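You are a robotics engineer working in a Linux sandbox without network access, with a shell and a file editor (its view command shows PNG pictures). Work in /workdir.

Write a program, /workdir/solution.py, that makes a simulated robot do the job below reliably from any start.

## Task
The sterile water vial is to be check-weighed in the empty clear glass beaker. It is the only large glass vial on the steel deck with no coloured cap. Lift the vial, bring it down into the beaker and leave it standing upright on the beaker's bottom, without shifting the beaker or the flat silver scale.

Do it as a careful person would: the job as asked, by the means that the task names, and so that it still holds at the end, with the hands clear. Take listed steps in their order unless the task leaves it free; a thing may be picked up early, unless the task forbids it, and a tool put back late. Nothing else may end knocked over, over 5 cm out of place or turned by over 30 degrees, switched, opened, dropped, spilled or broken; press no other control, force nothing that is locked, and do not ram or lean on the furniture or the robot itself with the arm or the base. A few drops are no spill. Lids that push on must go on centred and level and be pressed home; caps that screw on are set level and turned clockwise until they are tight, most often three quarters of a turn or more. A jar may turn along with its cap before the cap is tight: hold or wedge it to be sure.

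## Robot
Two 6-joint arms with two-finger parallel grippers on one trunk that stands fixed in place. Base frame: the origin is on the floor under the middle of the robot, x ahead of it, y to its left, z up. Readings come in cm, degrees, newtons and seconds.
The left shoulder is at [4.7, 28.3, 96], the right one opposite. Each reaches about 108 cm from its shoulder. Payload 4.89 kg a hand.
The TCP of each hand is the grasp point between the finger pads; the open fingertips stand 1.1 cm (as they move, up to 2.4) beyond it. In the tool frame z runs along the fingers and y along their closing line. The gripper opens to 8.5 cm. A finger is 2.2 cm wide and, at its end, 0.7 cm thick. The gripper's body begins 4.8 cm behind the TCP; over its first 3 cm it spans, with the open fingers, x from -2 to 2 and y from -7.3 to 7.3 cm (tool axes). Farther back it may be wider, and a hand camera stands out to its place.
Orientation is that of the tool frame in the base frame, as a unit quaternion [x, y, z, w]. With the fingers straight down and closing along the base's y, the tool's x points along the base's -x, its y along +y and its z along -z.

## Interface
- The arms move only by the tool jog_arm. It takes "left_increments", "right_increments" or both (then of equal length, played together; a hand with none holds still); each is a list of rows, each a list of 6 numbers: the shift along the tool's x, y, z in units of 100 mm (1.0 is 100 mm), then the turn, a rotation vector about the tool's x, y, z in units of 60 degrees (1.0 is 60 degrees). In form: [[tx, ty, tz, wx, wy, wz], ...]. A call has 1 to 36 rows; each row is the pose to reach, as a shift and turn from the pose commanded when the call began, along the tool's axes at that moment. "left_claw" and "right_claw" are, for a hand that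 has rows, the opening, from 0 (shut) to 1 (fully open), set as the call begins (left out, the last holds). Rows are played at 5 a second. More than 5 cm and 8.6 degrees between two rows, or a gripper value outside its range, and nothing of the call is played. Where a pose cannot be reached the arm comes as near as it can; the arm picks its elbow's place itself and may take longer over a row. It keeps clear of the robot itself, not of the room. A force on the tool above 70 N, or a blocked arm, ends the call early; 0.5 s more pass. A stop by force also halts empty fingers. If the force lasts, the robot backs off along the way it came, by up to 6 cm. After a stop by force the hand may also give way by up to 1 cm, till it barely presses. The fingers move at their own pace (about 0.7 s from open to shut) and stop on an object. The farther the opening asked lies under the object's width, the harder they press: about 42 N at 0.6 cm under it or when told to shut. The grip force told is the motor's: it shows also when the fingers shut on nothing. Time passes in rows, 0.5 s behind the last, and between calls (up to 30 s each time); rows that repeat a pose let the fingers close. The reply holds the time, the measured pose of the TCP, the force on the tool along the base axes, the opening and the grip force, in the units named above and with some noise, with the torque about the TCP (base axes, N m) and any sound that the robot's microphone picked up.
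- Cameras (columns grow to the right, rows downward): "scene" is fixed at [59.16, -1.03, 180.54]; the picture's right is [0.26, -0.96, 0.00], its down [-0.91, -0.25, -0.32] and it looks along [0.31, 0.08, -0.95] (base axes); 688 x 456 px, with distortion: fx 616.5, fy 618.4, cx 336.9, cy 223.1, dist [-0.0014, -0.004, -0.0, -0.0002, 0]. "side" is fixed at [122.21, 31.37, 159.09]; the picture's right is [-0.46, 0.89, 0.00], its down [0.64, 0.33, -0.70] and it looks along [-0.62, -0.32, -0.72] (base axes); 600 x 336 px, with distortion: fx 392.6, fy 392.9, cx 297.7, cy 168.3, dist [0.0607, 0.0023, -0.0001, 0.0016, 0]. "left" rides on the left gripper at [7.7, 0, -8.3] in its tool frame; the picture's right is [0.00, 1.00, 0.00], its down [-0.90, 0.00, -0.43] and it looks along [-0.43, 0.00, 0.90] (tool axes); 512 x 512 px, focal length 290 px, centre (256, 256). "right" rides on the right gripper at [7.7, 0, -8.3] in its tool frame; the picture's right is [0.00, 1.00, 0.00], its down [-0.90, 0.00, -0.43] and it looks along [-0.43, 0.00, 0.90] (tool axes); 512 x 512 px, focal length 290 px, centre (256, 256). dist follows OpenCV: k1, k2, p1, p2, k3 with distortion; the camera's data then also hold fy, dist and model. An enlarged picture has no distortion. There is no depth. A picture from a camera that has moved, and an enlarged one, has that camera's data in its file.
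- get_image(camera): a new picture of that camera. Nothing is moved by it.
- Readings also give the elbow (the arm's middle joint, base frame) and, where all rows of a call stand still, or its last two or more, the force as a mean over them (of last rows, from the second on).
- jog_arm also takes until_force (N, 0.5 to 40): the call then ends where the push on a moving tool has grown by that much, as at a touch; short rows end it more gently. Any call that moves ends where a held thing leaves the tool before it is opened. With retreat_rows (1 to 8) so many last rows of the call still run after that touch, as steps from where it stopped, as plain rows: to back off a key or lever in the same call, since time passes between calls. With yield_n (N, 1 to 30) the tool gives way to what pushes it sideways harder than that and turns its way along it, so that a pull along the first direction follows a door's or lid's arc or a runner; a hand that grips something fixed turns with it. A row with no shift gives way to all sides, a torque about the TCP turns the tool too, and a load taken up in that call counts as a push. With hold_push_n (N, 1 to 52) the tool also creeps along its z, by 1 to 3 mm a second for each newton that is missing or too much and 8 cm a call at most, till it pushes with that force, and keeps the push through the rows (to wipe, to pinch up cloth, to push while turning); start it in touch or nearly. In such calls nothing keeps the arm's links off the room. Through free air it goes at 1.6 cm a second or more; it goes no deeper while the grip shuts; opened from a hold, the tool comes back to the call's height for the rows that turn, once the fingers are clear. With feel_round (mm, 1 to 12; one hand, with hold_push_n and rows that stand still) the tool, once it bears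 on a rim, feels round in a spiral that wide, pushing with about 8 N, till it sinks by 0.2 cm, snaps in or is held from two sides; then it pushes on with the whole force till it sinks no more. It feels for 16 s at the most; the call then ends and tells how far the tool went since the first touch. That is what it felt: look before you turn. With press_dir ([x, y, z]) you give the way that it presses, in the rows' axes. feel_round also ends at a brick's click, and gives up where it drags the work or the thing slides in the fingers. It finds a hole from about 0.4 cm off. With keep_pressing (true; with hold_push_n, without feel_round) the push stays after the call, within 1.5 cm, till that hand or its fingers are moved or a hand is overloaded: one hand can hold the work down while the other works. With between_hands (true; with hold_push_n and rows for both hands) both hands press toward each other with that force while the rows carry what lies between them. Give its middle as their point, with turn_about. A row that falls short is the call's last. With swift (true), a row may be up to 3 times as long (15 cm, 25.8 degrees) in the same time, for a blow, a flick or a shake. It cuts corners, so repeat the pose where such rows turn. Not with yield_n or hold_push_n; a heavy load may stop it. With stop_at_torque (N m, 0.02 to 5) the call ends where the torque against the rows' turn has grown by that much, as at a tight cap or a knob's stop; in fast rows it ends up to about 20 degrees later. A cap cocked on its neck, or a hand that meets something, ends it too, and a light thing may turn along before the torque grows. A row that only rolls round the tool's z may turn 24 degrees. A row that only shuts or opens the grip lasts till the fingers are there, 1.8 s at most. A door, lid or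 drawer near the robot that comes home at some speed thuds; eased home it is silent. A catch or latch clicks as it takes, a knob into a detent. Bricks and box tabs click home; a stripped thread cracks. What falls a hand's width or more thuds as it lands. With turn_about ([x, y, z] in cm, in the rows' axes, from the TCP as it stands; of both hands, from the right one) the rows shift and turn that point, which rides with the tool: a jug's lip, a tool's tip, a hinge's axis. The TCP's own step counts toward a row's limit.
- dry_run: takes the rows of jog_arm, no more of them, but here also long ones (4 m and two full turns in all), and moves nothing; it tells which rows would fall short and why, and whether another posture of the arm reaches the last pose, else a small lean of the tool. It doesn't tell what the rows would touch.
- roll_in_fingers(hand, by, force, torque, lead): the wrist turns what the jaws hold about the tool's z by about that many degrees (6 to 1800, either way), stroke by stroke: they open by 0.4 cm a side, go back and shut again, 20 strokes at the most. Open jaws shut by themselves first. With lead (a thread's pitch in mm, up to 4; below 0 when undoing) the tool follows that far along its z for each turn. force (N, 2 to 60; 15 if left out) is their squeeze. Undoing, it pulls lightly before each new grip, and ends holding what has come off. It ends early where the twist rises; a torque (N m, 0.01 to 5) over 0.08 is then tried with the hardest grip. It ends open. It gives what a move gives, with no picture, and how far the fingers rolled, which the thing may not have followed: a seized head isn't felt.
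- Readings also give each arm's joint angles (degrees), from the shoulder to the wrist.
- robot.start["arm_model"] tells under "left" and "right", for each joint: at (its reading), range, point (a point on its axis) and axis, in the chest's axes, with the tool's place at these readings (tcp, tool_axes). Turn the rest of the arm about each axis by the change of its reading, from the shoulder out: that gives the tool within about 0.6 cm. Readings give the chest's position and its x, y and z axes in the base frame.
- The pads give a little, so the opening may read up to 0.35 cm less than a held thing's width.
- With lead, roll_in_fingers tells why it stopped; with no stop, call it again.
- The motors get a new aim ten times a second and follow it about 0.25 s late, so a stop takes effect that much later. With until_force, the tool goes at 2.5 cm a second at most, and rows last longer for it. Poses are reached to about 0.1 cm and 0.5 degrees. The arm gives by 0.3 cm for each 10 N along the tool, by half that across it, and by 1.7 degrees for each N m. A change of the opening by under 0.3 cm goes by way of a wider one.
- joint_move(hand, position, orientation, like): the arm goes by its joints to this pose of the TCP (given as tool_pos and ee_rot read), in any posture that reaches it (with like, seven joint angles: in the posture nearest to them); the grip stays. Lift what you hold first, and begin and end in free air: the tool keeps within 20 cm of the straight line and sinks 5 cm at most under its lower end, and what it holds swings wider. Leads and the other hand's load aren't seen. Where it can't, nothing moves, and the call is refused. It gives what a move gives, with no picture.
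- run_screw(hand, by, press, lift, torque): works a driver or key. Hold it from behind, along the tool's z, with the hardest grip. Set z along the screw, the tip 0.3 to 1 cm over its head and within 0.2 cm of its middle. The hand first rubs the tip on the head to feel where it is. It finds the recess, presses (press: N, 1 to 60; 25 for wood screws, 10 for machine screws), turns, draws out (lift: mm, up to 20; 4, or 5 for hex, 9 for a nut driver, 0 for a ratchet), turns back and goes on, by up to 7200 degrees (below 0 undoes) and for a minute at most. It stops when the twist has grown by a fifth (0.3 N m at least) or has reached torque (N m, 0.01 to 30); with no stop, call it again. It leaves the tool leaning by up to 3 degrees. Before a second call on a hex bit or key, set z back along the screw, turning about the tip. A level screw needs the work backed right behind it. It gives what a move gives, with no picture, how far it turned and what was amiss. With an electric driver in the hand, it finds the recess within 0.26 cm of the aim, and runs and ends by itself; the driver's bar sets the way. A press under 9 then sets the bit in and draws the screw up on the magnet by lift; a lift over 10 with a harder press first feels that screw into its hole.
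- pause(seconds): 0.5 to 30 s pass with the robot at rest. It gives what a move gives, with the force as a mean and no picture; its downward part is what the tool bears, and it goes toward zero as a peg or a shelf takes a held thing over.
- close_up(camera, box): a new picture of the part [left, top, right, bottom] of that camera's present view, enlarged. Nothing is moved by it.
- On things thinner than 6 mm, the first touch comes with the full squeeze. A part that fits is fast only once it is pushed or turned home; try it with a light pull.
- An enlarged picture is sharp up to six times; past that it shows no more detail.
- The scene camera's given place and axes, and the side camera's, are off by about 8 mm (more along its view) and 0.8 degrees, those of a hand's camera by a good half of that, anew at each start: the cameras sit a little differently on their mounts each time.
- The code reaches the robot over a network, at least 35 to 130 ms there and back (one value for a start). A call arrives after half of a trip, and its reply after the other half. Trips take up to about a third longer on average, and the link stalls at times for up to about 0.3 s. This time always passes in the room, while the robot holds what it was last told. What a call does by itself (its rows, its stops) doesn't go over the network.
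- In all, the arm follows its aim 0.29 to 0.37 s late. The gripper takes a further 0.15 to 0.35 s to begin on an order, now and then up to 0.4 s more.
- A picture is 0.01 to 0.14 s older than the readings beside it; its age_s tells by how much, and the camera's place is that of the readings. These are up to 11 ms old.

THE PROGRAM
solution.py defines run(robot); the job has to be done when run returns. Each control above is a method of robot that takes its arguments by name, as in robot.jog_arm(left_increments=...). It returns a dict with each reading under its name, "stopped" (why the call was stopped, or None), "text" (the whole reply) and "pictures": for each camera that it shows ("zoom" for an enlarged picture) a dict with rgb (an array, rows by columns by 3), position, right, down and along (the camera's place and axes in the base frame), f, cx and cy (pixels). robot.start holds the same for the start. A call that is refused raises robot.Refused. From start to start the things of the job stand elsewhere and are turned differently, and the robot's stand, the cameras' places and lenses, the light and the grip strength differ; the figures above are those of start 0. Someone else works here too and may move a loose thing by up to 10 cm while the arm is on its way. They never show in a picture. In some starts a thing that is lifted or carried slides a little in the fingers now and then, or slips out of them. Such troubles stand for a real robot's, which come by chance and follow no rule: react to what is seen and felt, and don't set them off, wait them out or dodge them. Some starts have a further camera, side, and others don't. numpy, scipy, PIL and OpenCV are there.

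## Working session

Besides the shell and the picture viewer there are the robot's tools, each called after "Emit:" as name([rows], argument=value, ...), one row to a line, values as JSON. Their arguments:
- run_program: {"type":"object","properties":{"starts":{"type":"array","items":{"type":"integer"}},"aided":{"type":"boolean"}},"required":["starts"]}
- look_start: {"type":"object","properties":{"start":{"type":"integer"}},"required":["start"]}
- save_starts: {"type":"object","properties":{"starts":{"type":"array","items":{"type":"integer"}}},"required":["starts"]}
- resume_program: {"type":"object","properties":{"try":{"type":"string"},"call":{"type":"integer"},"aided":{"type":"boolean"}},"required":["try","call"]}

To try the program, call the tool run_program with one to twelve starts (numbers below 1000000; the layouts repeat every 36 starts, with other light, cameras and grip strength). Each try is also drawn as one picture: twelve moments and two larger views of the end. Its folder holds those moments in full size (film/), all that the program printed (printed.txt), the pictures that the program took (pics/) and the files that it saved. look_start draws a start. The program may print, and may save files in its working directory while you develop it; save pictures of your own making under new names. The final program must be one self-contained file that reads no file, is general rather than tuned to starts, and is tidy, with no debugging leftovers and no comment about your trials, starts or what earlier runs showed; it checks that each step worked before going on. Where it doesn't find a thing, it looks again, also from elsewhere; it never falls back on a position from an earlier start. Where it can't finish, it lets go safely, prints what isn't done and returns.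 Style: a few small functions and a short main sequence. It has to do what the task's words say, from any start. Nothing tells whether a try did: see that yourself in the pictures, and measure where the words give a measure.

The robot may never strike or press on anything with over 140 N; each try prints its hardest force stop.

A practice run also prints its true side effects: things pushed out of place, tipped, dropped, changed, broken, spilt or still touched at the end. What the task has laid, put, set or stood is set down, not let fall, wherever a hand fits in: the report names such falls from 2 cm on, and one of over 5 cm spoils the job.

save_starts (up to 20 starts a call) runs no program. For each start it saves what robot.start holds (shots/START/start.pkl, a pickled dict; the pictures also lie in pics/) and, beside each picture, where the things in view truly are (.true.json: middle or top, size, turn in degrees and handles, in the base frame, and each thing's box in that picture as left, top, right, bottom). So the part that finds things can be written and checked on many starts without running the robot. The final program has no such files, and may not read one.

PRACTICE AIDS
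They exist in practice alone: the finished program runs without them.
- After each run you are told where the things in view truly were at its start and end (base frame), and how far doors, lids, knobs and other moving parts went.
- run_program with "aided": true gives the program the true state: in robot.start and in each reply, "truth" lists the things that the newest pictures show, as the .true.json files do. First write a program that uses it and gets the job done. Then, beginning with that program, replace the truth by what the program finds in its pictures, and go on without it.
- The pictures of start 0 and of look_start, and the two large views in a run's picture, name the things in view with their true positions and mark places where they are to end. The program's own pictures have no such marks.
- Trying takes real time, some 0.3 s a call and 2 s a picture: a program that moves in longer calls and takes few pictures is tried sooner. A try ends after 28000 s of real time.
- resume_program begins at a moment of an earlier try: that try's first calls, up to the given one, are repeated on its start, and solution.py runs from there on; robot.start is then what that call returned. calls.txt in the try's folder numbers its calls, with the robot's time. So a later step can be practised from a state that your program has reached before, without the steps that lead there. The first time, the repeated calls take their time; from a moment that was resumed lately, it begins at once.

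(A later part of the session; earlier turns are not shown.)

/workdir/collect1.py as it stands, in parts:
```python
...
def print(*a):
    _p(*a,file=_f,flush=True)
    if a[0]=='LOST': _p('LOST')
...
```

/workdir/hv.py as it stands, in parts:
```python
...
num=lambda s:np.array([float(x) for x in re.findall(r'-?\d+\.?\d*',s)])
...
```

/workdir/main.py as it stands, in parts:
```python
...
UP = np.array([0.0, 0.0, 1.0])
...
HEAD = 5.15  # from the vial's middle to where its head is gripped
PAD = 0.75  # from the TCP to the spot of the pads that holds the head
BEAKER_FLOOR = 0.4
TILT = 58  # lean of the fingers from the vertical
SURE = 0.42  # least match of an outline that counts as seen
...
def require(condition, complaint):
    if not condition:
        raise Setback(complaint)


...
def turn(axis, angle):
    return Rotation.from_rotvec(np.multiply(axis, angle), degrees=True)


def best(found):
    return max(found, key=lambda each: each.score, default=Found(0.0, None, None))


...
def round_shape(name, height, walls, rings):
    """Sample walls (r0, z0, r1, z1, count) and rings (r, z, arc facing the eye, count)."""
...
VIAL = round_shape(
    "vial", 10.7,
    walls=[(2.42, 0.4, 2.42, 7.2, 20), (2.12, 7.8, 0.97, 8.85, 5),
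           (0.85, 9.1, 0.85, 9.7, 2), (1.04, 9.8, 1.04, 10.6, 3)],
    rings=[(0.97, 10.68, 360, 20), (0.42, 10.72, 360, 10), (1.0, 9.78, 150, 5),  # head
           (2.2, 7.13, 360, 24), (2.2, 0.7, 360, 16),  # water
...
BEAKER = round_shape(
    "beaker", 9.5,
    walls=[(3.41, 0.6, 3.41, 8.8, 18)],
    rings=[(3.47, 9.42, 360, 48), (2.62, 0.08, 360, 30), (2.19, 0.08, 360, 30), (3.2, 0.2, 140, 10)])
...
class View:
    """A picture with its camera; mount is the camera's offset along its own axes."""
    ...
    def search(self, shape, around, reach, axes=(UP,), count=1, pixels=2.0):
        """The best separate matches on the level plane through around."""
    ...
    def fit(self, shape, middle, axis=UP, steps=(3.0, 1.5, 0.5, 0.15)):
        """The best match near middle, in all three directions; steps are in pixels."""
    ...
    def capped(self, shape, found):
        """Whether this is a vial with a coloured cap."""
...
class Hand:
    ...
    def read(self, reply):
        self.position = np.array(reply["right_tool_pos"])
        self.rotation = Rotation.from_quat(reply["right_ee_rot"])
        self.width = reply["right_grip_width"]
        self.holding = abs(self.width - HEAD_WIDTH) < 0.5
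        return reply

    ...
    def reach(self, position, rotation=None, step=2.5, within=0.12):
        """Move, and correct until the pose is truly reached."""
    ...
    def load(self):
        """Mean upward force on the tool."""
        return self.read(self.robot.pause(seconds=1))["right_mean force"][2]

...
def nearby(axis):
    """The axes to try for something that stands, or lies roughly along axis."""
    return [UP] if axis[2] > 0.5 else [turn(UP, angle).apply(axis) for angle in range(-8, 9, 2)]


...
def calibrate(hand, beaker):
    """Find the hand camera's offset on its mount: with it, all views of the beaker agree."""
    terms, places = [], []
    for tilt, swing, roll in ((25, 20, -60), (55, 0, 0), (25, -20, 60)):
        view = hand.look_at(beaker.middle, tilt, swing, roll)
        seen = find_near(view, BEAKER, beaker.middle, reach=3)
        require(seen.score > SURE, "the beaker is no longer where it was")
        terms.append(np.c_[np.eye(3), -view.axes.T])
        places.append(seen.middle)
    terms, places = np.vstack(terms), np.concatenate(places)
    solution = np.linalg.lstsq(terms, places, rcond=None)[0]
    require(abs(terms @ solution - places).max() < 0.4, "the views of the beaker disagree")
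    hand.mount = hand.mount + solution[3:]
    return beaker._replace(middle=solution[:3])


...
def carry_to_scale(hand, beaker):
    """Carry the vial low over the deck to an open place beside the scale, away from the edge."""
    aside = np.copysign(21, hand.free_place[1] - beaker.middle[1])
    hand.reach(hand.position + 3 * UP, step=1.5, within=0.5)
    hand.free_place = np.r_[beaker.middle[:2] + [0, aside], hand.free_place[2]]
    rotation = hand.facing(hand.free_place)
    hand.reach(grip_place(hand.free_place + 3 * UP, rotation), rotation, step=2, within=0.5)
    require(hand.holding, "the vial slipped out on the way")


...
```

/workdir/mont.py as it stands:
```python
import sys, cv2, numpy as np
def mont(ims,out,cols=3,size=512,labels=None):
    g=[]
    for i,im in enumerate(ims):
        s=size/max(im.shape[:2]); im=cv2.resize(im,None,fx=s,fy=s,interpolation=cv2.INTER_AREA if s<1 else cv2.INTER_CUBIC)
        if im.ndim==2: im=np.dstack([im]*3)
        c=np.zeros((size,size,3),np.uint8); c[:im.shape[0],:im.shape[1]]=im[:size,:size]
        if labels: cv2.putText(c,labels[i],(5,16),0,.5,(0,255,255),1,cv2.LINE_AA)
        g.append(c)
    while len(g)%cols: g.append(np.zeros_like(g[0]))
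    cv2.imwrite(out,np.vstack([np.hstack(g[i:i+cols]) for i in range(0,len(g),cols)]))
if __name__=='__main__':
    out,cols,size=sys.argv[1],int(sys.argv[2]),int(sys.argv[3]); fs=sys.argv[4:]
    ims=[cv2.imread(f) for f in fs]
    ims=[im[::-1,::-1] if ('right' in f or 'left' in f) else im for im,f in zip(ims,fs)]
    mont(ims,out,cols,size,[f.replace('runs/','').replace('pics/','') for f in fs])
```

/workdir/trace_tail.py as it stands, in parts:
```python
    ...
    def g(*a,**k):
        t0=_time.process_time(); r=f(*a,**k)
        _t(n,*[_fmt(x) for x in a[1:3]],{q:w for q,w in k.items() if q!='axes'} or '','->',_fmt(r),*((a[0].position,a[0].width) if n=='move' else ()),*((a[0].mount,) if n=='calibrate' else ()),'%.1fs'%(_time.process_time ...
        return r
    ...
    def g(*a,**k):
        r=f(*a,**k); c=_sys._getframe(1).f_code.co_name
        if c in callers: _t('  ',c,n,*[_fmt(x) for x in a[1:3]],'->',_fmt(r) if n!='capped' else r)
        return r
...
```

```bash
cd /workdir && for s in 79 124; do echo == $s; grep -B4 -A3 'left the tool' runs/012_start$s/trace.txt | cut -c1-200 | sed 's/the commanded pose is now the measured one//'; done; grep -E "reach': 3|^calibrate" runs/012_start79/trace.txt | cut -c1-120
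cat > cal2.py <<'E'
from hv import *
R=[]
for d in sorted(glob.glob('runs/00[5-9]*')+glob.glob('runs/01*')):
    L=open(d+'/trace.txt').read().split('\n'); log=pickle.load(open(d+'/log2.pkl','rb'))
    I=[i for i in range(len(L)) if "'reach': 3" in L[i]][:3]
    A=np.vstack([np.c_[np.eye(3),-np.array([log[int(L[i-1].split()[1])]['pic'][n] for n in('right','down','along')]).T] for i in I]); b=np.concatenate([num(L[i].split('->')[1])[1:4] for i in I])
    x=np.linalg.lstsq(A,b,rcond=None)[0]; R.append(abs(A@x-b).max())
print(np.sort(R))
E
python3 cal2.py
```

```text
== 79
move [ 83.61 -30.99  89.05] R[  8. 122.   0.]  -> None [ 83.55 -31.08  89.03] 5.48 
move [ 83.55 -31.08  89.03] {'right_claw': 0.0} -> None [ 83.55 -31.08  89.05] 2.02 
pick_up F(0.68 [ 83.94 -30.92  83.71] )  -> None 
move [ 83.55 -31.08  92.05] R[  8. 122.  -0.]  -> None [ 83.57 -31.06  92.03] 0.0 
move [ 90.02 -11.36  92.05] R[ 20. 122.  -0.]  -> stopped in row 1 (right hand): the held thing left the tool;  [ 83.55 -31.11  91.99] 0.0 
move [ 83.55 -31.11 104.  ] {'step': 2} -> None [ 83.62 -30.97 104.02] 0.0 
move [ 55.   -42.86 114.59] R[ -0. 180.   0.]  -> None [ 54.99 -43.12 114.62] 0.0 
PIC 20 scene ([84.4, -31.0, 83.3], 0) ([90.8, 10.2, 84.5], 0)
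== 124
move [ 98.52 -34.87  88.8 ] R[  4. 122.   0.]  -> None [ 98.53 -34.86  88.83] 5.5 
move [ 98.53 -34.86  88.83] {'right_claw': 0.0} -> None [ 98.55 -34.86  88.81] 2.03 
pick_up F(0.63 [ 99.18 -34.74  83.33] )  -> None 
move [ 98.55 -34.86  91.81] R[  5. 122.  -0.]  -> None [ 98.55 -34.87  91.83] 2.03 
move [ 90.14 -11.26  91.8 ] R[ 20. 122.   0.]  -> stopped in row 11 (right hand): the held thing left the tool;  [ 92.68 -18.14  91.77] 0.0 
move [ 92.68 -18.14 104.  ] {'step': 2} -> None [ 92.71 -18.33 104.07] 0.0 
move [ 51.87 -34.99 111.92] R[  0. 180.   0.]  -> None [ 51.81 -34.78 111.88] 0.0 
PIC 16 scene ([95.9, -25.6, 83.3], 0) ([90.8, 10.2, 84.5], 0)
find_near beaker [90.57  9.75 84.09] {'reach': 3} -> F(0.89 [90.95  9.55 84.39] ) 
find_near beaker [90.57  9.75 84.09] {'reach': 3} -> F(0.70 [91.29 10.14 83.58] ) 
find_near beaker [90.57  9.75 84.09] {'reach': 3} -> F(0.83 [90.57 10.2  83.89] ) 
find_near beaker [90.57  9.75 84.07] {'reach': 3} -> F(0.89 [90.97  9.6  84.33] ) 
find_near beaker [90.57  9.75 84.07] {'reach': 3} -> F(0.70 [90.69  9.85 84.1 ] ) 
find_near beaker [90.57  9.75 84.07] {'reach': 3} -> F(0.83 [90.56 10.21 83.87] ) 
calibrate F(0.89 [90.57  9.75 84.07] )  -> F(0.89 [90.62  9.86 84.63] ) [ 0.08  0.58 -0.21] 0.8s
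[0.06 0.08 0.1  0.13 0.13 0.13 0.14 0.14 0.14 0.15 0.15 0.15 0.16 0.16 0.16 0.16 0.18 0.2  0.2  0.21 0.21 0.22 0.22 0.22 0.25 0.25 0.26 0.26 0.26 0.26 0.27 0.27 0.28 0.28 0.28 0.29 0.29 0.29 0.3
 0.31 0.31 0.32 0.32 0.33 0.33 0.34 0.35 0.37 0.37 0.37 0.4 ]
```

```bash
cd /workdir && cat > cal3.py <<'E'
from hv import *
import os
if not os.path.exists('cal3.pkl'):
  D=[]
  for d in sorted(glob.glob('runs/00[5689]*')+glob.glob('runs/01*')):
    L=open(d+'/trace.txt').read().split('\n'); log=pickle.load(open(d+'/log2.pkl','rb'))
    if 'AGAIN' in ''.join(L): L=L[:[i for i,l in enumerate(L) if 'AGAIN' in l][0]]
    c=[i for i,l in enumerate(L) if l.startswith('calibrate')][0]; mount=num(L[c].split('->')[1])[4:7]
    ax=lambda k:np.array([log[k]['pic'][n] for n in('right','down','along')]); e=[]
    for i,l in enumerate(L):
        if l.startswith('held_vial'):
            k=int(L[i-1].split()[1])
            if k<len(log): e.append(ax(k)@(num(l.split('->')[1])[1:4]-log[k]['truth']['sterile water vial']['centre']))
    true=mount-np.median(e,0); K=[int(L[i-1].split()[1]) for i in range(c) if "'reach': 3" in L[i]][:3]
    r=[i for i,l in enumerate(L) if 'search rim' in l][-1]; K.append(int(L[[i for i in range(r) if L[i].startswith('find_near beaker')][-1]-1].split()[1]))
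    b=log[K[0]]['truth']['lab beaker']['centre']; b=np.array([round((b[0]-.76)/5)*5+.76,round(b[1]/5)*5-.03,84.55])
    D.append((d,true,b,[log[k]['pic'] for k in K]))
  pickle.dump(D,open('cal3.pkl','wb'))
D=pickle.load(open('cal3.pkl','rb'))
VS=[[View({**p,'rgb':cv2.imdecode(p['rgb'],1)},t) for p in P] for d,t,b,P in D]
RG=[(3.47, 9.42, 360, 48), (2.62, 0.08, 360, 30), (2.19, 0.08, 360, 30), (3.2, 0.2, 140, 10)]
W=lambda r,n=18:(r,.6,r,8.8,n)
rng=np.random.default_rng(0)
for nm,S in [('base',BEAKER)]+[('inner%.2f'%r,round_shape('b',9.5,[W(3.41),W(r,12)],RG)) for r in(3.15,3.25)]+[('wall%.2f'%r,round_shape('b',9.5,[W(r)],RG)) for r in(3.3,3.35)]:
    E=[];M={w:[] for w in(1,.5,.3,.15)};sc=[];res={w:[] for w in M}
    for (d,t,b,P),V in zip(D,VS):
        F=[best(v.fit(S,b+rng.normal(0,.4,3)) for _ in range(3)) for v in V]; sc.append([f.score for f in F])
        E.append(np.concatenate([v.axes@(f.middle-b) for v,f in zip(V[:3],F)]+[F[3].middle-b]))
        for w in M:
            Ws=[np.diag([1,1,w if i==1 else 1])@v.axes for i,v in enumerate(V[:3])]
            A=np.vstack([q@np.c_[np.eye(3),-v.axes.T] for q,v in zip(Ws,V)]); y=np.concatenate([q@f.middle for q,f in zip(Ws,F)])
            x=np.linalg.lstsq(A,y,rcond=None)[0]; M[w].append(x[3:]); res[w].append(abs(A@x-y).max())
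    E=np.array(E); print(nm,np.mean(sc,0),'\n ',E.mean(0),'\n ',E.std(0))
    for w in M: print('   w',w,np.mean(M[w],0),np.std(M[w],0),'max',norm(M[w],axis=1).max().round(2),'res',np.max(res[w]).round(2))
E
python3 cal3.py
```

```text
numpy/_core/fromnumeric.py:3860: RuntimeWarning: Mean of empty slice.
  return _methods._mean(a, axis=axis, dtype=dtype,
numpy/_core/_methods.py:144: RuntimeWarning: invalid value encountered in scalar divide
  ret = ret.dtype.type(ret / rcount)
Traceback (most recent call last):
  File "/workdir/cal3.py", line 15, in <module>
    r=[i for i,l in enumerate(L) if 'search rim' in l][-1]; K.append(int(L[[i for i in range(r) if L[i].startswith('find_near beaker')][-1]-1].split()[1]))
      ~~~~~~~~~~~~~~~~~~~~~~~~~~~~~~~~~~~~~~~~~~~~~~~~^^^^
IndexError: list index out of range
```

```bash
cd /workdir && sed -i "s/^    true=mount-np.median/    if not e: continue\n    true=mount-np.median/" cal3.py && python3 cal3.py
```

```text
base [0.9  0.72 0.88 0.84] 
  [ 0.05  0.03 -0.09 -0.02  0.03  0.15 -0.02 -0.06  0.26  0.1  -0.06  0.1 ] 
  [0.12 0.09 0.13 0.09 0.18 0.29 0.08 0.08 0.12 0.11 0.1  0.11]
   w 1 [-0.03  0.16 -0.3 ] [0.1  0.2  0.22] max 0.88 res 0.35
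   w 0.5 [-0.03  0.14 -0.28] [0.1  0.08 0.17] max 0.63 res 0.33
   w 0.3 [-0.03  0.13 -0.27] [0.1  0.19 0.33] max 0.91 res 0.26
   w 0.15 [-0.03  0.13 -0.26] [0.1  0.27 0.44] max 1.08 res 0.24
inner3.15 [0.84 0.73 0.85 0.78] 
  [ 0.06  0.04 -0.11  0.02  0.14 -0.06 -0.02 -0.07  0.28  0.08 -0.06  0.1 ] 
  [0.12 0.09 0.14 0.07 0.08 0.12 0.08 0.09 0.12 0.11 0.11 0.11]
   w 1 [-0.04  0.02 -0.14] [0.09 0.08 0.13] max 0.46 res 0.34
   w 0.5 [-0.04  0.17 -0.34] [0.09 0.08 0.14] max 0.7 res 0.3
   w 0.3 [-0.04  0.25 -0.46] [0.09 0.11 0.18] max 1.0 res 0.28
   w 0.15 [-0.04  0.31 -0.53] [0.09 0.14 0.22] max 1.19 res 0.27
inner3.25 [0.86 0.71 0.85 0.79] 
  [ 0.05  0.04 -0.15 -0.    0.08  0.05 -0.02 -0.04  0.19  0.07 -0.09  0.13] 
  [0.12 0.1  0.11 0.07 0.1  0.17 0.08 0.09 0.12 0.1  0.1  0.11]
   w 1 [-0.03  0.13 -0.23] [0.09 0.1  0.16] max 0.7 res 0.3
   w 0.5 [-0.03  0.15 -0.26] [0.09 0.08 0.12] max 0.63 res 0.29
   w 0.3 [-0.03  0.16 -0.28] [0.09 0.12 0.18] max 0.83 res 0.28
   w 0.15 [-0.03  0.17 -0.29] [0.09 0.16 0.23] max 0.95 res 0.27
wall3.30 [0.85 0.7  0.88 0.78] 
  [ 0.04  0.06 -0.26 -0.02 -0.01  0.19 -0.01  0.05 -0.11  0.05 -0.14  0.17] 
  [0.12 0.1  0.12 0.09 0.22 0.48 0.09 0.08 0.13 0.1  0.17 0.12]
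   w 1 [-0.02  0.31 -0.32] [0.09 0.34 0.44] max 1.35 res 0.55
   w 0.5 [-0.02  0.08 -0.  ] [0.09 0.1  0.19] max 0.41 res 0.55
   w 0.3 [-0.02 -0.05  0.18] [0.09 0.26 0.41] max 1.04 res 0.43
   w 0.15 [-0.02 -0.13  0.29] [0.09 0.38 0.57] max 1.49 res 0.24
wall3.35 [0.89 0.71 0.89 0.81] 
  [ 0.05  0.06 -0.23 -0.05  0.07  0.08 -0.02 -0.    0.06  0.05 -0.15  0.17] 
  [0.12 0.1  0.12 0.07 0.13 0.25 0.08 0.09 0.12 0.09 0.1  0.13]
   w 1 [-0.02  0.21 -0.27] [0.09 0.16 0.22] max 1.31 res 0.45
   w 0.5 [-0.02  0.14 -0.17] [0.09 0.08 0.13] max 0.48 res 0.45
   w 0.3 [-0.02  0.1  -0.11] [0.09 0.16 0.24] max 0.78 res 0.35
   w 0.15 [-0.02  0.07 -0.08] [0.09 0.22 0.33] max 1.21 res 0.25
```

```bash
cd /workdir && python3 - <<'E'
s=open('main.py').read()
def rep(a,b):
    global s
    assert s.count(a)==1,a
    s=s.replace(a,b)
rep("walls=[(3.41, 0.6, 3.41, 8.8, 18)],","walls=[(3.41, 0.6, 3.41, 8.8, 18), (3.15, 0.6, 3.15, 8.8, 12)],")
rep(".max() < 0.4, \"the views",".max() < 0.7, \"the views")
rep("PAD = 0.75 ","PAD = 0.8 ")
rep("TILT = 58 ","CARRY = 4.0  # height of the carried vial over the deck\nTILT = 58 ")
rep("hand.reach(hand.position + 3 * UP, step=1.5, within=0.5)\n","hand.reach(hand.position + CARRY * UP, step=1.5, within=0.5)\n    require(hand.holding, \"the vial slipped out as it was lifted\")\n")
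rep("hand.free_place + 3 * UP, rotation","hand.free_place + CARRY * UP, rotation")
open('main.py','w').write(s)
E
cp main.py solution.py; wc -l solution.py; awk 'length>112' solution.py; python3 -m pyflakes solution.py 2>&1 | head -3; sed -n '/^def held_vial/,/^def stand_up/p' solution.py; sed -n '/^def check_result/,$p' solution.py
```

```text
509 solution.py
python3.13: No module named pyflakes
def held_vial(hand):
    """Where the vial hangs in the fingers, and how it leans."""
    require(hand.holding, "the vial is not in the fingers")
    view = hand.view()
    head = hand.position + hand.rotation.apply([0, 0, PAD])
    hinge = hand.rotation.apply([0, 1, 0])
    axes = [turn(hinge, lean).apply(UP) for lean in range(-24, 25, 2)]
    vial = blend([view.fit(VIAL, head - (HEAD + sunk) * axis, axis, steps=(4.0, 1.5, 0.5))
                  for axis in axes for sunk in (-0.8, 0, 0.8)])
    require(vial.score > LIKELY, "the vial cannot be made out in the fingers")
    if hand.hold is not None:  # the clear first sighting counts until the vial is seen to slide
        offset, axis = hand.rotation.apply(hand.hold)
        if view.match(VIAL, [hand.position + offset], axis, 0.7)[0] > vial.score - 0.15:
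            return Found(vial.score, hand.position + offset, axis)
    hand.hold = hand.rotation.inv().apply([vial.middle - hand.position, vial.axis])
    return vial


def stands_in(vial, beaker):
    return vial.axis[2] > 0.5 and norm((vial.middle - beaker.middle)[:2]) < 2


# ---------------------------------------------------------------- steps

def grip_place(middle, rotation):
    """Where the TCP is when it holds the head of a vial that stands with this middle."""
    return middle + HEAD * UP - rotation.apply([0, 0, PAD])


def pick_up(hand, vial):
    """Close in on the standing vial, looking again at each stage, and grip its head."""
    rotation = hand.facing(vial.middle)
    hand.grip(5.5)
    for gap in (7, 0):
        hand.reach(grip_place(vial.middle, rotation) - rotation.apply([0, 0, gap]), rotation, within=0.4)
        vial = hand.view().fit(VIAL, vial.middle)
        require(vial.score > LIKELY, "the vial is no longer where it was")
    hand.reach(grip_place(vial.middle, rotation), rotation)
    hand.free_place = vial.middle
    hand.grip(0)
    require(hand.holding, "the fingers missed the vial's head")


def carry_to_scale(hand, beaker):
    """Carry the vial low over the deck to an open place beside the scale, away from the edge."""
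    aside = np.copysign(21, hand.free_place[1] - beaker.middle[1])
    hand.reach(hand.position + CARRY * UP, step=1.5, within=0.5)
    require(hand.holding, "the vial slipped out as it was lifted")
    hand.free_place = np.r_[beaker.middle[:2] + [0, aside], hand.free_place[2]]
    rotation = hand.facing(hand.free_place)
    hand.reach(grip_place(hand.free_place + CARRY * UP, rotation), rotation, step=2, within=0.5)
    require(hand.holding, "the vial slipped out on the way")


def bring_over(hand, beaker):
    """Raise the vial, see the beaker once more from beside it, and bring the vial over its rim."""
    over = (BEAKER.height / 2 + 2 + VIAL.height / 2) * UP
    hand.reach(np.r_[hand.position[:2], (beaker.middle + over)[2] + HEAD], step=2, within=0.5)
    for _ in range(3):
        rotation = hand.facing(beaker.middle)
        left = rotation.apply([0, 1, 0])
        beside = beaker.middle + over - 10 * left - 11 * np.cross(left, UP)
        hand.reach(grip_place(beside, rotation), rotation, within=0.5)
        before, beaker = beaker, find_near(hand.view(), BEAKER, beaker.middle)
        require(beaker.score > SURE, "the beaker is no longer where it was")
        if norm(beaker.middle - before.middle) < 1:
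            hand.reach(hand.position + beaker.middle + over - held_vial(hand).middle)
            if hand.view().search(RIM, beaker.middle, 0.5, pixels=1)[0].score > 0.2:
                return beaker
    raise Setback("the beaker's rim is not under the vial")


def centre_over(hand, place):
    """Hold the vial upright over a place, however it has slid in the fingers; returns how high."""
    for _ in range(5):
        vial = held_vial(hand)
        goal = np.r_[place[:2], vial.middle[2]]
        lean = np.cross(vial.axis, UP)
        upright = norm(lean) < np.radians(3.5)
        if upright and norm(vial.middle - goal) < 0.2:
            return goal[2] - place[2]
        fix = Rotation.from_rotvec(np.zeros(3) if upright else lean)
        hand.reach(goal + fix.apply(hand.position - vial.middle), fix * hand.rotation)
    raise Setback("the vial does not hang steadily")


def set_down(hand, place):
    """Lower the vial in stages until its weight is borne, let go and draw the fingers off."""
    hanging = hand.load()
    for _ in range(9):
        height = centre_over(hand, place)
        landing = height < 1.5
        if landing:
            stopped = hand.move(hand.position - (max(height, 0) + 1.2) * UP, step=0.12, until_force=2)
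        else:
            stopped = hand.move(hand.position - min(height - 1, 3.5) * UP, step=0.5, until_force=2.5)
        borne = (landing or stopped) and hand.load() - hanging > 1
        if borne:
            break
    require(hand.holding, "the vial slipped out on the way down")
    require(borne and held_vial(hand).middle[2] < place[2] + 1.8, "the vial did not come down on its foot")
    hand.grip(HEAD_WIDTH + 1.3)
    hand.reach(hand.position + 4 * UP - hand.rotation.apply([0, 0, 6]), step=2, within=1)


def stand_up(hand, vial):
def check_result(hand, beaker, place):
    vial = hand.view().fit(VIAL, place)
    require(vial.score > SURE and stands_in(vial, beaker), "the vial is not seen standing in the beaker")


def put_back(hand):
    """Stand the held vial on the deck; by feel alone if it cannot be seen."""
    rotation = hand.facing(hand.free_place)
    goal = grip_place(hand.free_place, rotation)
    hand.move(np.r_[goal[:2], hand.position[2]], rotation, step=2.5)
    try:
        set_down(hand, hand.free_place)
    except Setback:
        if hand.holding:
            hand.move(goal - 2 * UP, step=0.3, until_force=4)
            hand.grip(HEAD_WIDTH + 1.3)


def withdraw(hand):
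    """Take the hand clear of the deck, with nothing left in it."""
    hand.rise()
    if hand.holding:
        put_back(hand)
        hand.rise()
    hand.move(*hand.rest)


def do_job(hand):
    beaker = find_beaker(hand)
    if not hand.mount.any():
        beaker = calibrate(hand, beaker)
    hand.move(*hand.rest)
    vial = find_vial(hand)
    if stands_in(vial, beaker):
        return
    if vial.axis[2] < 0.5:
        stand_up(hand, vial)
        vial = find_near(hand.look_at(hand.free_place), VIAL, hand.free_place)
        require(vial.score > SURE, "the fallen vial did not stay upright")
    pick_up(hand, vial)
    carry_to_scale(hand, beaker)
    beaker = bring_over(hand, beaker)
    place = beaker.middle + (BEAKER_FLOOR + (VIAL.height - BEAKER.height) / 2) * UP
    set_down(hand, place)
    check_result(hand, beaker, place)


def run(robot):
    hand = Hand(robot)
    for _ in range(ATTEMPTS):
        try:
            do_job(hand)
            print("The vial stands upright in the beaker.")
            return
        except (Setback, robot.Refused) as setback:
            print(f"Setback: {setback}")
        finally:
            withdraw(hand)
    print("Not done: the vial does not stand in the beaker.")
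```

Emit:
run_program(starts=[20,21,22,23,24,25])

```text
start 20: the program ran to its end; ended at 336 s after 227 calls; force stops 0; side effects: beaker was pushed out of place; picture: runs/013_start20/film.png
truly, at the start (base frame, cm): sterile water vial middle [87.8, -9.8, 83.3], turned -85.0 degrees; lab beaker middle [85.8, 10.2, 84.5], turned -90.0 degrees; bench scale tare button middle [75.4, 4.5, 79.9], slid to -0.0 (shut 0.0, open 0.2)
truly, at the end (base frame, cm): sterile water vial middle [99.4, 19.6, 80.4], turned -176.0 degrees; lab beaker middle [95.1, -2.4, 82.7], turned -171.0 degrees; bench scale tare button middle [75.4, 4.5, 79.9], slid to -0.0 (shut 0.0, open 0.2)
truly, parts that move: bench scale tare button slides from 0 (shut) to 2 (open) mm: -0 at the start, -0 to -0 on the way, -0 at the end; left mixer button slides from 0 (shut) to 4 (open) mm: -0 at the start, -0 to -0 on the way, -0 at the end; right mixer button slides from 0 (shut) to 4 (open) mm: -0 at the start, -0 to -0 on the way, -0 at the end; cell power switch turns from -22 (shut) to 22 (open) degrees: 22 at the start, 22 to 22 on the way, 22 at the end; carousel index button slides from 0 (shut) to 4 (open) mm: -0 at the start, -0 to -0 on the way, -0 at the end; sharps bin shutter slides from -114 (shut) to 0 (open) mm: -0 at the start, -0 to -0 on the way, -0 at the end; ultraviolet start button slides from 0 (shut) to 4 (open) mm: -0 at the start, -0 to -0 on the way, -0 at the end; label print button slides from 0 (shut) to 4 (open) mm: -0 at the start, -0 to -0 on the way, -0 at the end
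Setback: stopped in row 1 (right hand): the held thing left the tool; the commanded pose is now the measured one
Setback: the fallen vial has rolled on
Setback: the fallen vial has rolled on
Setback: the arm cannot reach that far
Setback: the arm cannot reach that far
Setback: the arm cannot reach that far
Not done: the vial does not stand in the beaker.

start 21: the program ran to its end; ended at 71 s after 49 calls; force stops 0; side effects: none; picture: runs/013_start21/film.png
truly, at the start (base frame, cm): sterile water vial middle [82.8, -26.9, 83.3], turned 0.0 degrees; lab beaker middle [85.8, 5.2, 84.5], turned -90.0 degrees; sharps bin middle [85.8, 39.9, 99.0], turned -90.0 degrees; bench scale tare button middle [75.4, -0.5, 79.9], slid to -0.0 (shut 0.0, open 0.2)
truly, at the end (base frame, cm): sterile water vial middle [86.1, 4.9, 85.5], turned 21.0 degrees; lab beaker middle [85.8, 5.1, 84.5], turned -90.0 degrees; sharps bin middle [85.8, 39.9, 99.0], turned -90.0 degrees; bench scale tare button middle [75.4, -0.5, 79.9], slid to -0.0 (shut 0.0, open 0.2)
truly, parts that move: bench scale tare button slides from 0 (shut) to 2 (open) mm: -0 at the start, -0 to -0 on the way, -0 at the end; left mixer button slides from 0 (shut) to 4 (open) mm: -0 at the start, -0 to -0 on the way, -0 at the end; right mixer button slides from 0 (shut) to 4 (open) mm: -0 at the start, -0 to -0 on the way, -0 at the end; cell power switch turns from -22 (shut) to 22 (open) degrees: 22 at the start, 22 to 22 on the way, 22 at the end; plunger of the small tray syringe slides from 0 (shut) to 59 (open) mm: -0 at the start, -0 to -0 on the way, -0 at the end; carousel index button slides from 0 (shut) to 4 (open) mm: -0 at the start, -0 to -0 on the way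, -0 at the end; ultraviolet start button slides from 0 (shut) to 4 (open) mm: -0 at the start, -0 to -0 on the way, -0 at the end; label print button slides from 0 (shut) to 4 (open) mm: -0 at the start, -0 to -0 on the way, -0 at the end
The vial stands upright in the beaker.

start 22: the program ran to its end; ended at 68 s after 47 calls; force stops 0; side effects: none; picture: runs/013_start22/film.png
truly, at the start (base frame, cm): sterile water vial middle [77.3, -7.9, 83.3], turned 109.0 degrees; lab beaker middle [90.8, 10.2, 84.5], turned -90.0 degrees
truly, at the end (base frame, cm): sterile water vial middle [91.1, 10.0, 85.5], turned 115.0 degrees; lab beaker middle [90.8, 10.2, 84.5], turned -90.0 degrees
truly, parts that move: bench scale tare button slides from 0 (shut) to 2 (open) mm: -0 at the start, -0 to -0 on the way, -0 at the end; left mixer button slides from 0 (shut) to 4 (open) mm: -0 at the start, -0 to -0 on the way, -0 at the end; right mixer button slides from 0 (shut) to 4 (open) mm: -0 at the start, -0 to -0 on the way, -0 at the end; cell power switch turns from -22 (shut) to 22 (open) degrees: 22 at the start, 22 to 22 on the way, 22 at the end; carousel index button slides from 0 (shut) to 4 (open) mm: -0 at the start, -0 to -0 on the way, -0 at the end; plunger of the small tray syringe slides from 0 (shut) to 59 (open) mm: -0 at the start, -0 to -0 on the way, -0 at the end; ultraviolet start button slides from 0 (shut) to 4 (open) mm: -0 at the start, -0 to -0 on the way, -0 at the end; label print button slides from 0 (shut) to 4 (open) mm: -0 at the start, -0 to -0 on the way, -0 at the end
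The vial stands upright in the beaker.

start 23: the program ran to its end; ended at 76 s after 51 calls; force stops 0; side effects: none; picture: runs/013_start23/film.png
truly, at the start (base frame, cm): sterile water vial middle [78.0, -20.1, 83.3], turned 159.0 degrees; lab beaker middle [90.8, 10.2, 84.5], turned -90.0 degrees; bench scale tare button middle [80.4, 4.5, 79.9], slid to -0.0 (shut 0.0, open 0.2)
truly, at the end (base frame, cm): sterile water vial middle [90.9, 9.8, 85.5], turned 173.0 degrees; lab beaker middle [90.9, 10.2, 84.5], turned -90.0 degrees; bench scale tare button middle [80.4, 4.5, 79.9], slid to -0.0 (shut 0.0, open 0.2)
truly, parts that move: bench scale tare button slides from 0 (shut) to 2 (open) mm: -0 at the start, -0 to -0 on the way, -0 at the end; left mixer button slides from 0 (shut) to 4 (open) mm: -0 at the start, -0 to -0 on the way, -0 at the end; right mixer button slides from 0 (shut) to 4 (open) mm: -0 at the start, -0 to -0 on the way, -0 at the end; cell power switch turns from -22 (shut) to 22 (open) degrees: 22 at the start, 22 to 22 on the way, 22 at the end; carousel index button slides from 0 (shut) to 4 (open) mm: -0 at the start, -0 to -0 on the way, -0 at the end; ultraviolet start button slides from 0 (shut) to 4 (open) mm: -0 at the start, -0 to -0 on the way, -0 at the end; label print button slides from 0 (shut) to 4 (open) mm: -0 at the start, -0 to -0 on the way, -0 at the end; mix time dial turns from -60 (shut) to 60 (open) degrees: -60 at the start, -60 to -60 on the way, -60 at the end
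The vial stands upright in the beaker.

start 24: the program ran to its end; ended at 126 s after 90 calls; force stops 0; side effects: none; picture: runs/013_start24/film.png
truly, at the start (base frame, cm): sterile water vial middle [89.1, -14.1, 83.3], turned 127.0 degrees; lab beaker middle [90.8, 15.2, 84.5], turned -90.0 degrees
truly, at the end (base frame, cm): sterile water vial middle [90.7, 14.6, 85.5], turned 133.0 degrees; lab beaker middle [90.8, 15.2, 84.5], turned -90.0 degrees
truly, parts that move: bench scale tare button slides from 0 (shut) to 2 (open) mm: -0 at the start, -0 to -0 on the way, -0 at the end; left mixer button slides from 0 (shut) to 4 (open) mm: -0 at the start, -0 to -0 on the way, -0 at the end; right mixer button slides from 0 (shut) to 4 (open) mm: -0 at the start, -0 to -0 on the way, -0 at the end; cell power switch turns from -22 (shut) to 22 (open) degrees: 22 at the start, 22 to 22 on the way, 22 at the end; carousel index button slides from 0 (shut) to 4 (open) mm: -0 at the start, -0 to -0 on the way, -0 at the end; ultraviolet start button slides from 0 (shut) to 4 (open) mm: -0 at the start, -0 to -0 on the way, -0 at the end; label print button slides from 0 (shut) to 4 (open) mm: -0 at the start, -0 to -0 on the way, -0 at the end; mix time dial turns from -60 (shut) to 60 (open) degrees: -60 at the start, -60 to -60 on the way, -60 at the end
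Setback: the vial slipped out on the way
Setback: stopped in row 4 (right hand): the held thing left the tool; the commanded pose is now the measured one
The vial stands upright in the beaker.

start 25: the program ran to its end; ended at 67 s after 48 calls; force stops 0; side effects: none; picture: runs/013_start25/film.png
truly, at the start (base frame, cm): sterile water vial middle [99.5, 2.2, 83.3], turned 91.0 degrees; lab beaker middle [95.8, 15.2, 84.5], turned -90.0 degrees; sharps bin shutter middle [98.4, 49.9, 119.8], slid to -0.0 (shut -11.4, open 0.0); sharps bin middle [95.8, 49.9, 99.0], turned -90.0 degrees
truly, at the end (base frame, cm): sterile water vial middle [95.6, 14.4, 85.5], turned 96.0 degrees; lab beaker middle [95.8, 15.2, 84.5], turned -90.0 degrees; sharps bin shutter middle [98.4, 49.9, 119.8], slid to -0.0 (shut -11.4, open 0.0); sharps bin middle [95.8, 49.9, 99.0], turned -90.0 degrees
truly, parts that move: sharps bin shutter slides from -114 (shut) to 0 (open) mm: -0 at the start, -0 to -0 on the way, -0 at the end; bench scale tare button slides from 0 (shut) to 2 (open) mm: -0 at the start, -0 to -0 on the way, -0 at the end; left mixer button slides from 0 (shut) to 4 (open) mm: -0 at the start, -0 to -0 on the way, -0 at the end; right mixer button slides from 0 (shut) to 4 (open) mm: -0 at the start, -0 to -0 on the way, -0 at the end; cell power switch turns from -22 (shut) to 22 (open) degrees: 22 at the start, 22 to 22 on the way, 22 at the end; carousel index button slides from 0 (shut) to 4 (open) mm: -0 at the start, -0 to -0 on the way, -0 at the end; ultraviolet start button slides from 0 (shut) to 4 (open) mm: -0 at the start, -0 to -0 on the way, -0 at the end; plunger of the small tray syringe slides from 0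 (shut) to 59 (open) mm: -0 at the start, -0 to -0 on the way, -0 at the end
The vial stands upright in the beaker.
```

```bash
cd /workdir && sed -n 18,48p runs/013_start20/calls.txt | tr '\n' ';'; echo; ls runs/013_start20/pics | grep png | head -30 | tr '\n' ' '; echo; grep -n jog runs/013_start24/calls.txt | cut -d: -f2 | cut -d' ' -f1,2 | tr '\n' ';'
```

```text
18 25.4 s get_image;19 26.9 s jog_arm;20 27.0 s get_image;21 28.1 s jog_arm;22 29.8 s jog_arm;23 31.3 s jog_arm;24 32.6 s jog_arm;25 34.5 s jog_arm;26 35.2 s jog_arm;27 36.5 s jog_arm;28 39.2 s jog_arm;29 39.3 s get_image;30 40.0 s close_up;31 43.4 s jog_arm;32 43.5 s get_image;33 47.1 s jog_arm;34 47.2 s get_image;35 47.9 s close_up;36 48.0 s close_up;37 48.1 s close_up;38 48.3 s close_up;39 48.4 s close_up;40 48.5 s close_up;41 48.7 s close_up;42 48.8 s close_up;43 49.0 s close_up;44 49.1 s close_up;45 49.2 s get_image;46 68.2 s close_up;47 71.2 s jog_arm;48 71.3 s get_image;
000_left.png 000_right.png 000_scene.png 000_side.png 001_scene.png 002_zoom.png 004_right.png 007_right.png 009_right.png 012_right.png 014_scene.png 015_zoom.png 017_right.png 021_right.png 023_right.png 034_scene.png 035_zoom.png 037_right.png 040_scene.png 041_zoom.png 042_zoom.png 043_zoom.png 044_zoom.png 045_zoom.png 046_zoom.png 047_zoom.png 048_zoom.png 049_zoom.png 050_zoom.png 051_scene.png 
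3 4.3;5 7.7;7 11.2;9 14.6;11 18.4;14 21.6;16 23.7;17 25.3;19 26.9;21 28.1;22 29.3;23 31.2;24 32.8;25 34.5;26 35.3;27 38.4;30 42.7;32 46.7;35 50.1;37 52.3;38 53.9;40 55.5;42 56.7;43 58.5;44 60.5;45 62.7;46 65.6;49 69.9;51 73.9;54 77.3;56 79.5;57 81.0;59 82.6;61 83.9;62 85.0;63 86.8;64 88.3;65 89.5;66 91.4;67 93.0;70 96.4;71 97.8;75 102.6;77 105.7;79 107.6;81 110.7;83 114.4;86 118.5;87 120.4;89 122.2;90 125.8;
```

View /workdir/runs/013_start20/film.png

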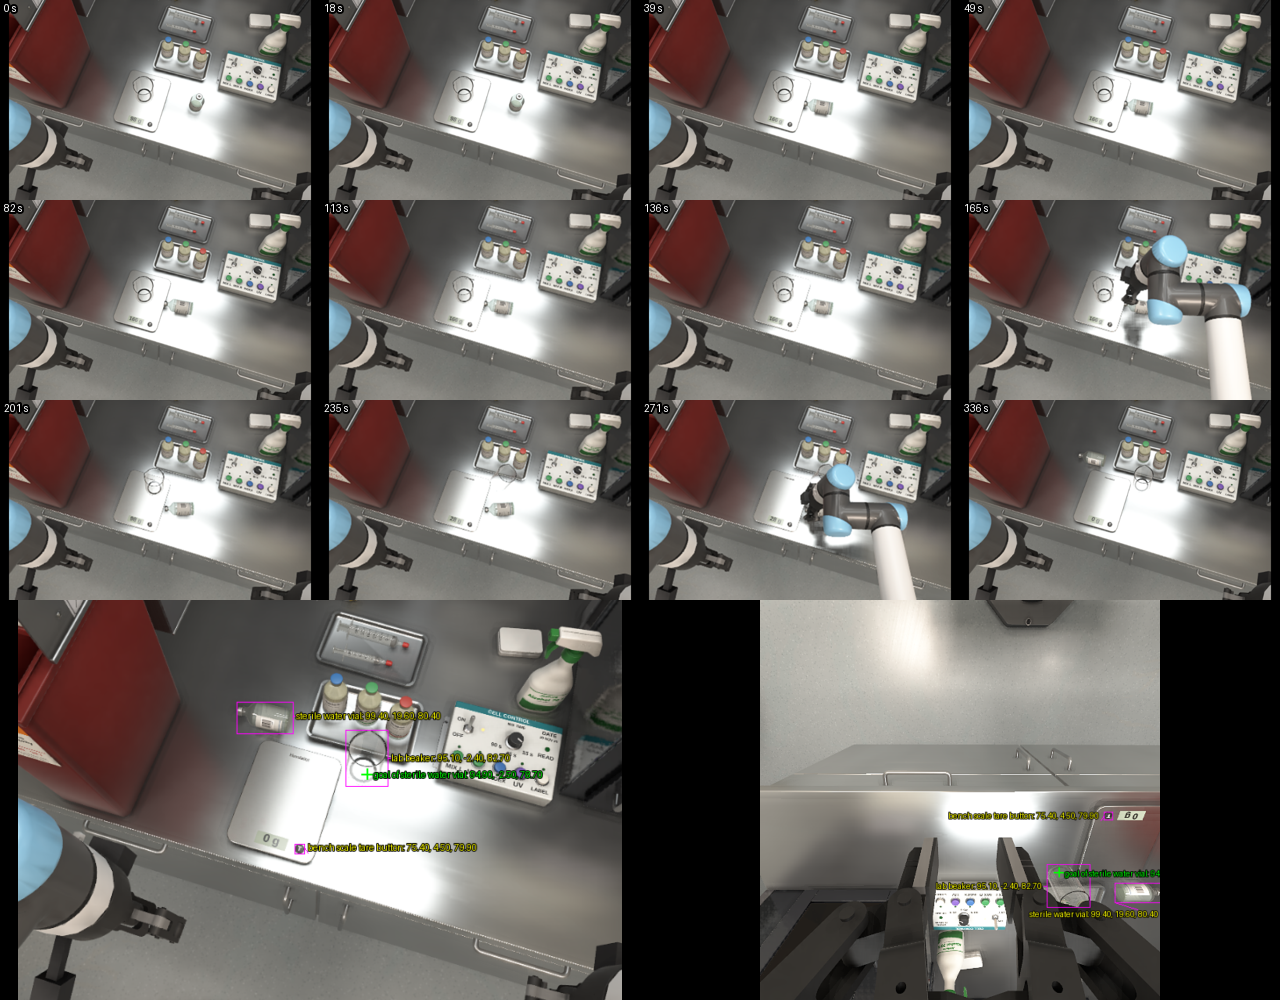

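```bash
cd /workdir && cp main.py main_v2.py; d=runs/013_start20/pics; ls $d | grep right.png | tr '\n' ' '; python3 - <<'E'
import pickle
s=pickle.load(open('/workdir/shots/0/start.pkl','rb')); print(s['arm_model']['right']['range'])
E
f=($(ls $d/*right.png)); python3 mont.py v/l20.png 3 512 ${f[9]} ${f[10]} ${f[11]}
```

```text
000_right.png 004_right.png 007_right.png 009_right.png 012_right.png 017_right.png 021_right.png 023_right.png 037_right.png 055_right.png 059_right.png 066_right.png 084_right.png 088_right.png 095_right.png 113_right.png 117_right.png 126_right.png 144_right.png 147_right.png 177_right.png 179_right.png 197_right.png 200_right.png 210_right.png 212_right.png 215_right.png 218_right.png 221_right.png 226_right.png 229_right.png 232_right.png 244_right.png [[-170.0, 170.0], [-95.0, 112.0], [0.0, 0.0], [2.0, 164.0], [-66.0, 273.0], [-170.0, 170.0], [-175.0, 175.0]]
```

View /workdir/v/l20.png

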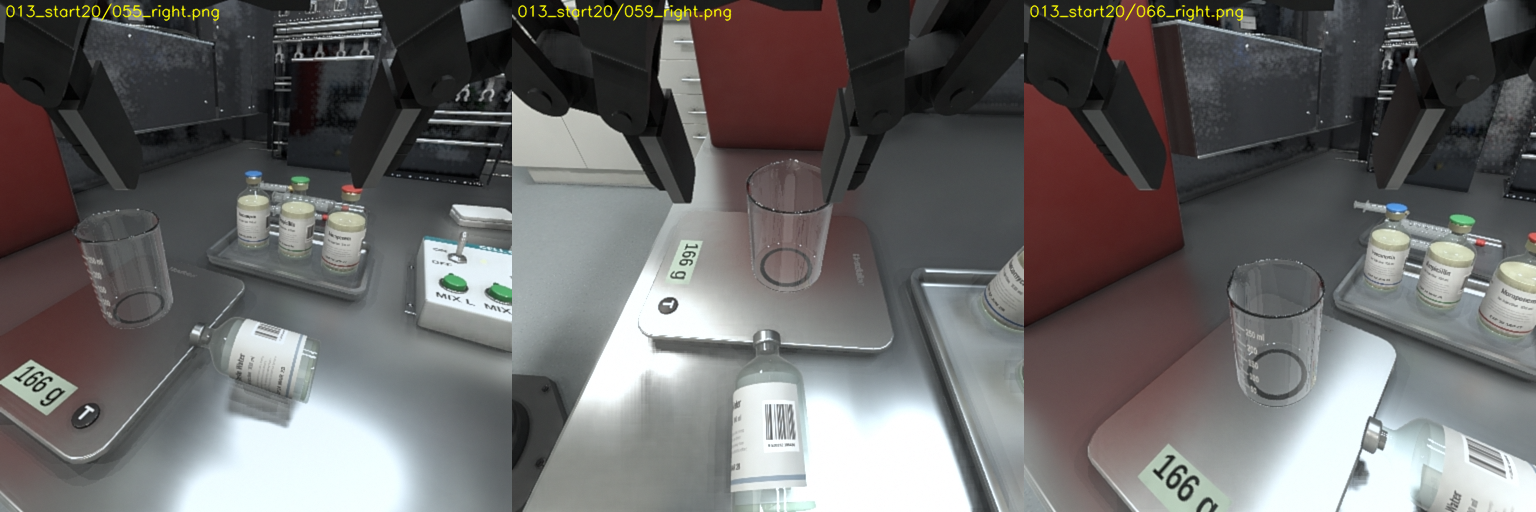

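```bash
cd /workdir && cat > ly.py <<'E'
from hv import *
import json,main
from PIL import Image
def pic(f):
    j=json.load(open(f[:-4]+'.json')); j['rgb']=np.array(Image.open(f).convert('RGB')); j['position']=np.array(j['position']); return View(j)
W=[(2.42, 0.4, 2.42, 7.2, 20), (2.12, 7.8, 0.97, 8.85, 5),(0.85, 9.1, 0.85, 9.7, 2), (1.04, 9.8, 1.04, 10.6, 3)]
S={'vial':VIAL,
 'nowater':round_shape('vial',10.7,W,[(0.97, 10.68, 360, 20), (0.42, 10.72, 360, 10), (1.0, 9.78, 150, 5),(2.42, 6.42, 150, 8), (2.42, 1.56, 150, 8),(2.1, 0.3, 140, 8), (2.38, 0.2, 140, 8)]),
 'side':round_shape('vial',10.7,W,[(0.97, 10.68, 150, 8), (1.0, 9.78, 150, 8),(2.42, 6.42, 150, 12), (2.42, 1.56, 150, 12),(2.38, 0.2, 140, 8)])}
LY=[turn(UP,a).apply([1,0,0]) for a in range(0,360,10)]
def fn(V,s,c,reach,axes):
    G=V.search(s,np.array(c),reach,axes,count=4,pixels=3)
    return best(f for g in G for a in nearby(g.axis) for f in [V.fit(s,g.middle,a)] if abs(f.middle[2]-c[2])<4 and not V.capped(VIAL,f))
P=[(pic('runs/013_start20/pics/%03d_right.png'%k),[83.5,-3,80.6]) for k in(55,59,117,144)]
for d in glob.glob('runs/007*'):
    L=open(d+'/trace.txt').read().split('\n'); log=pickle.load(open(d+'/log2.pkl','rb')); i=[i for i,l in enumerate(L) if 'stand_up fit' in l][0]; k=int(L[i-1].split()[1])
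    for k in(k-1,k): p=log[k]['pic']; P.append((View({**p,'rgb':cv2.imdecode(p['rgb'],1)}),log[k]['truth']['sterile water vial']['centre']))
for V,c in P: print(*['%.2f %s %4.0f |'%(f.score,(f.middle-c).round(1),np.degrees(np.arctan2(*f.axis[1::-1]))) for s in S.values() for f in [fn(V,s,c,4,LY)]])
log=pickle.load(open('runs/009_start18/log2.pkl','rb'))
for k in(62,63,64): p=log[k]['pic']; V=View({**p,'rgb':cv2.imdecode(p['rgb'],1)}); print('FP',*['%.2f %s |'%(f.score,f.middle) for s in S.values() for f in [fn(V,s,[90,10-18*(k-62),80.4],20,LY)]])
E
python3 ly.py
```

```text
0.48 [ 1.  -0.6  1.2]   94 | 0.56 [ 1.  -0.6  1.2]   94 | 0.68 [ 1.1 -0.6  1.1]   94 |
0.45 [ 0.7  1.  -2. ]   96 | 0.49 [ 0.7  1.  -2. ]   96 | 0.62 [ 1.  -0.3  0.5]   96 |
0.44 [ 0.7  1.  -1.8]   96 | 0.47 [ 0.7  0.7 -1.9]   96 | 0.53 [ 0.7  1.  -2. ]   96 |
0.50 [ 0.5 -1.1  0.7]  106 | 0.57 [ 0.4 -1.1  0.7]  106 | 0.74 [ 0.5 -1.1  0.7]  106 |
0.47 [-0.4 -0.1  0.6]   90 | 0.55 [-0.7 -0.3  1. ]   88 | 0.67 [-0.5 -0.2  0.8]   90 |
0.52 [-0.1 -0.5  0.9]   90 | 0.61 [-0.1 -0.5  0.9]   90 | 0.77 [-0.1 -0.5  0.9]   90 |
0.49 [-0.1  0.3  0. ]    0 | 0.56 [ 0.   0.3 -0.1]    0 | 0.65 [ 0.1  0.3 -0.1]    0 |
0.47 [-0.1  0.3  0.2]    0 | 0.57 [-0.1  0.3  0.2]    0 | 0.72 [-0.1  0.3  0.2]    0 |
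0.59 [0.2 0.4 0.3] -148 | 0.64 [0.2 0.4 0.3] -148 | 0.64 [0.2 0.4 0.2] -148 |
0.59 [ 0.2  0.6 -0.2] -148 | 0.69 [ 0.2  0.6 -0.2] -148 | 0.70 [0.1 0.5 0.1] -148 |
FP 0.45 [103.51  -2.15  83.12] | 0.45 [103.28  11.02  83.98] | 0.46 [105.07  -2.34  82.46] |
FP 0.35 [104.65  -2.23  82.  ] | 0.48 [101.45 -16.27  79.86] | 0.44 [101.62 -16.28  79.54] |
FP 0.36 [107.96 -31.12  80.  ] | 0.43 [108.15 -31.13  79.71] | 0.36 [105.34 -38.95  77.04] |
```

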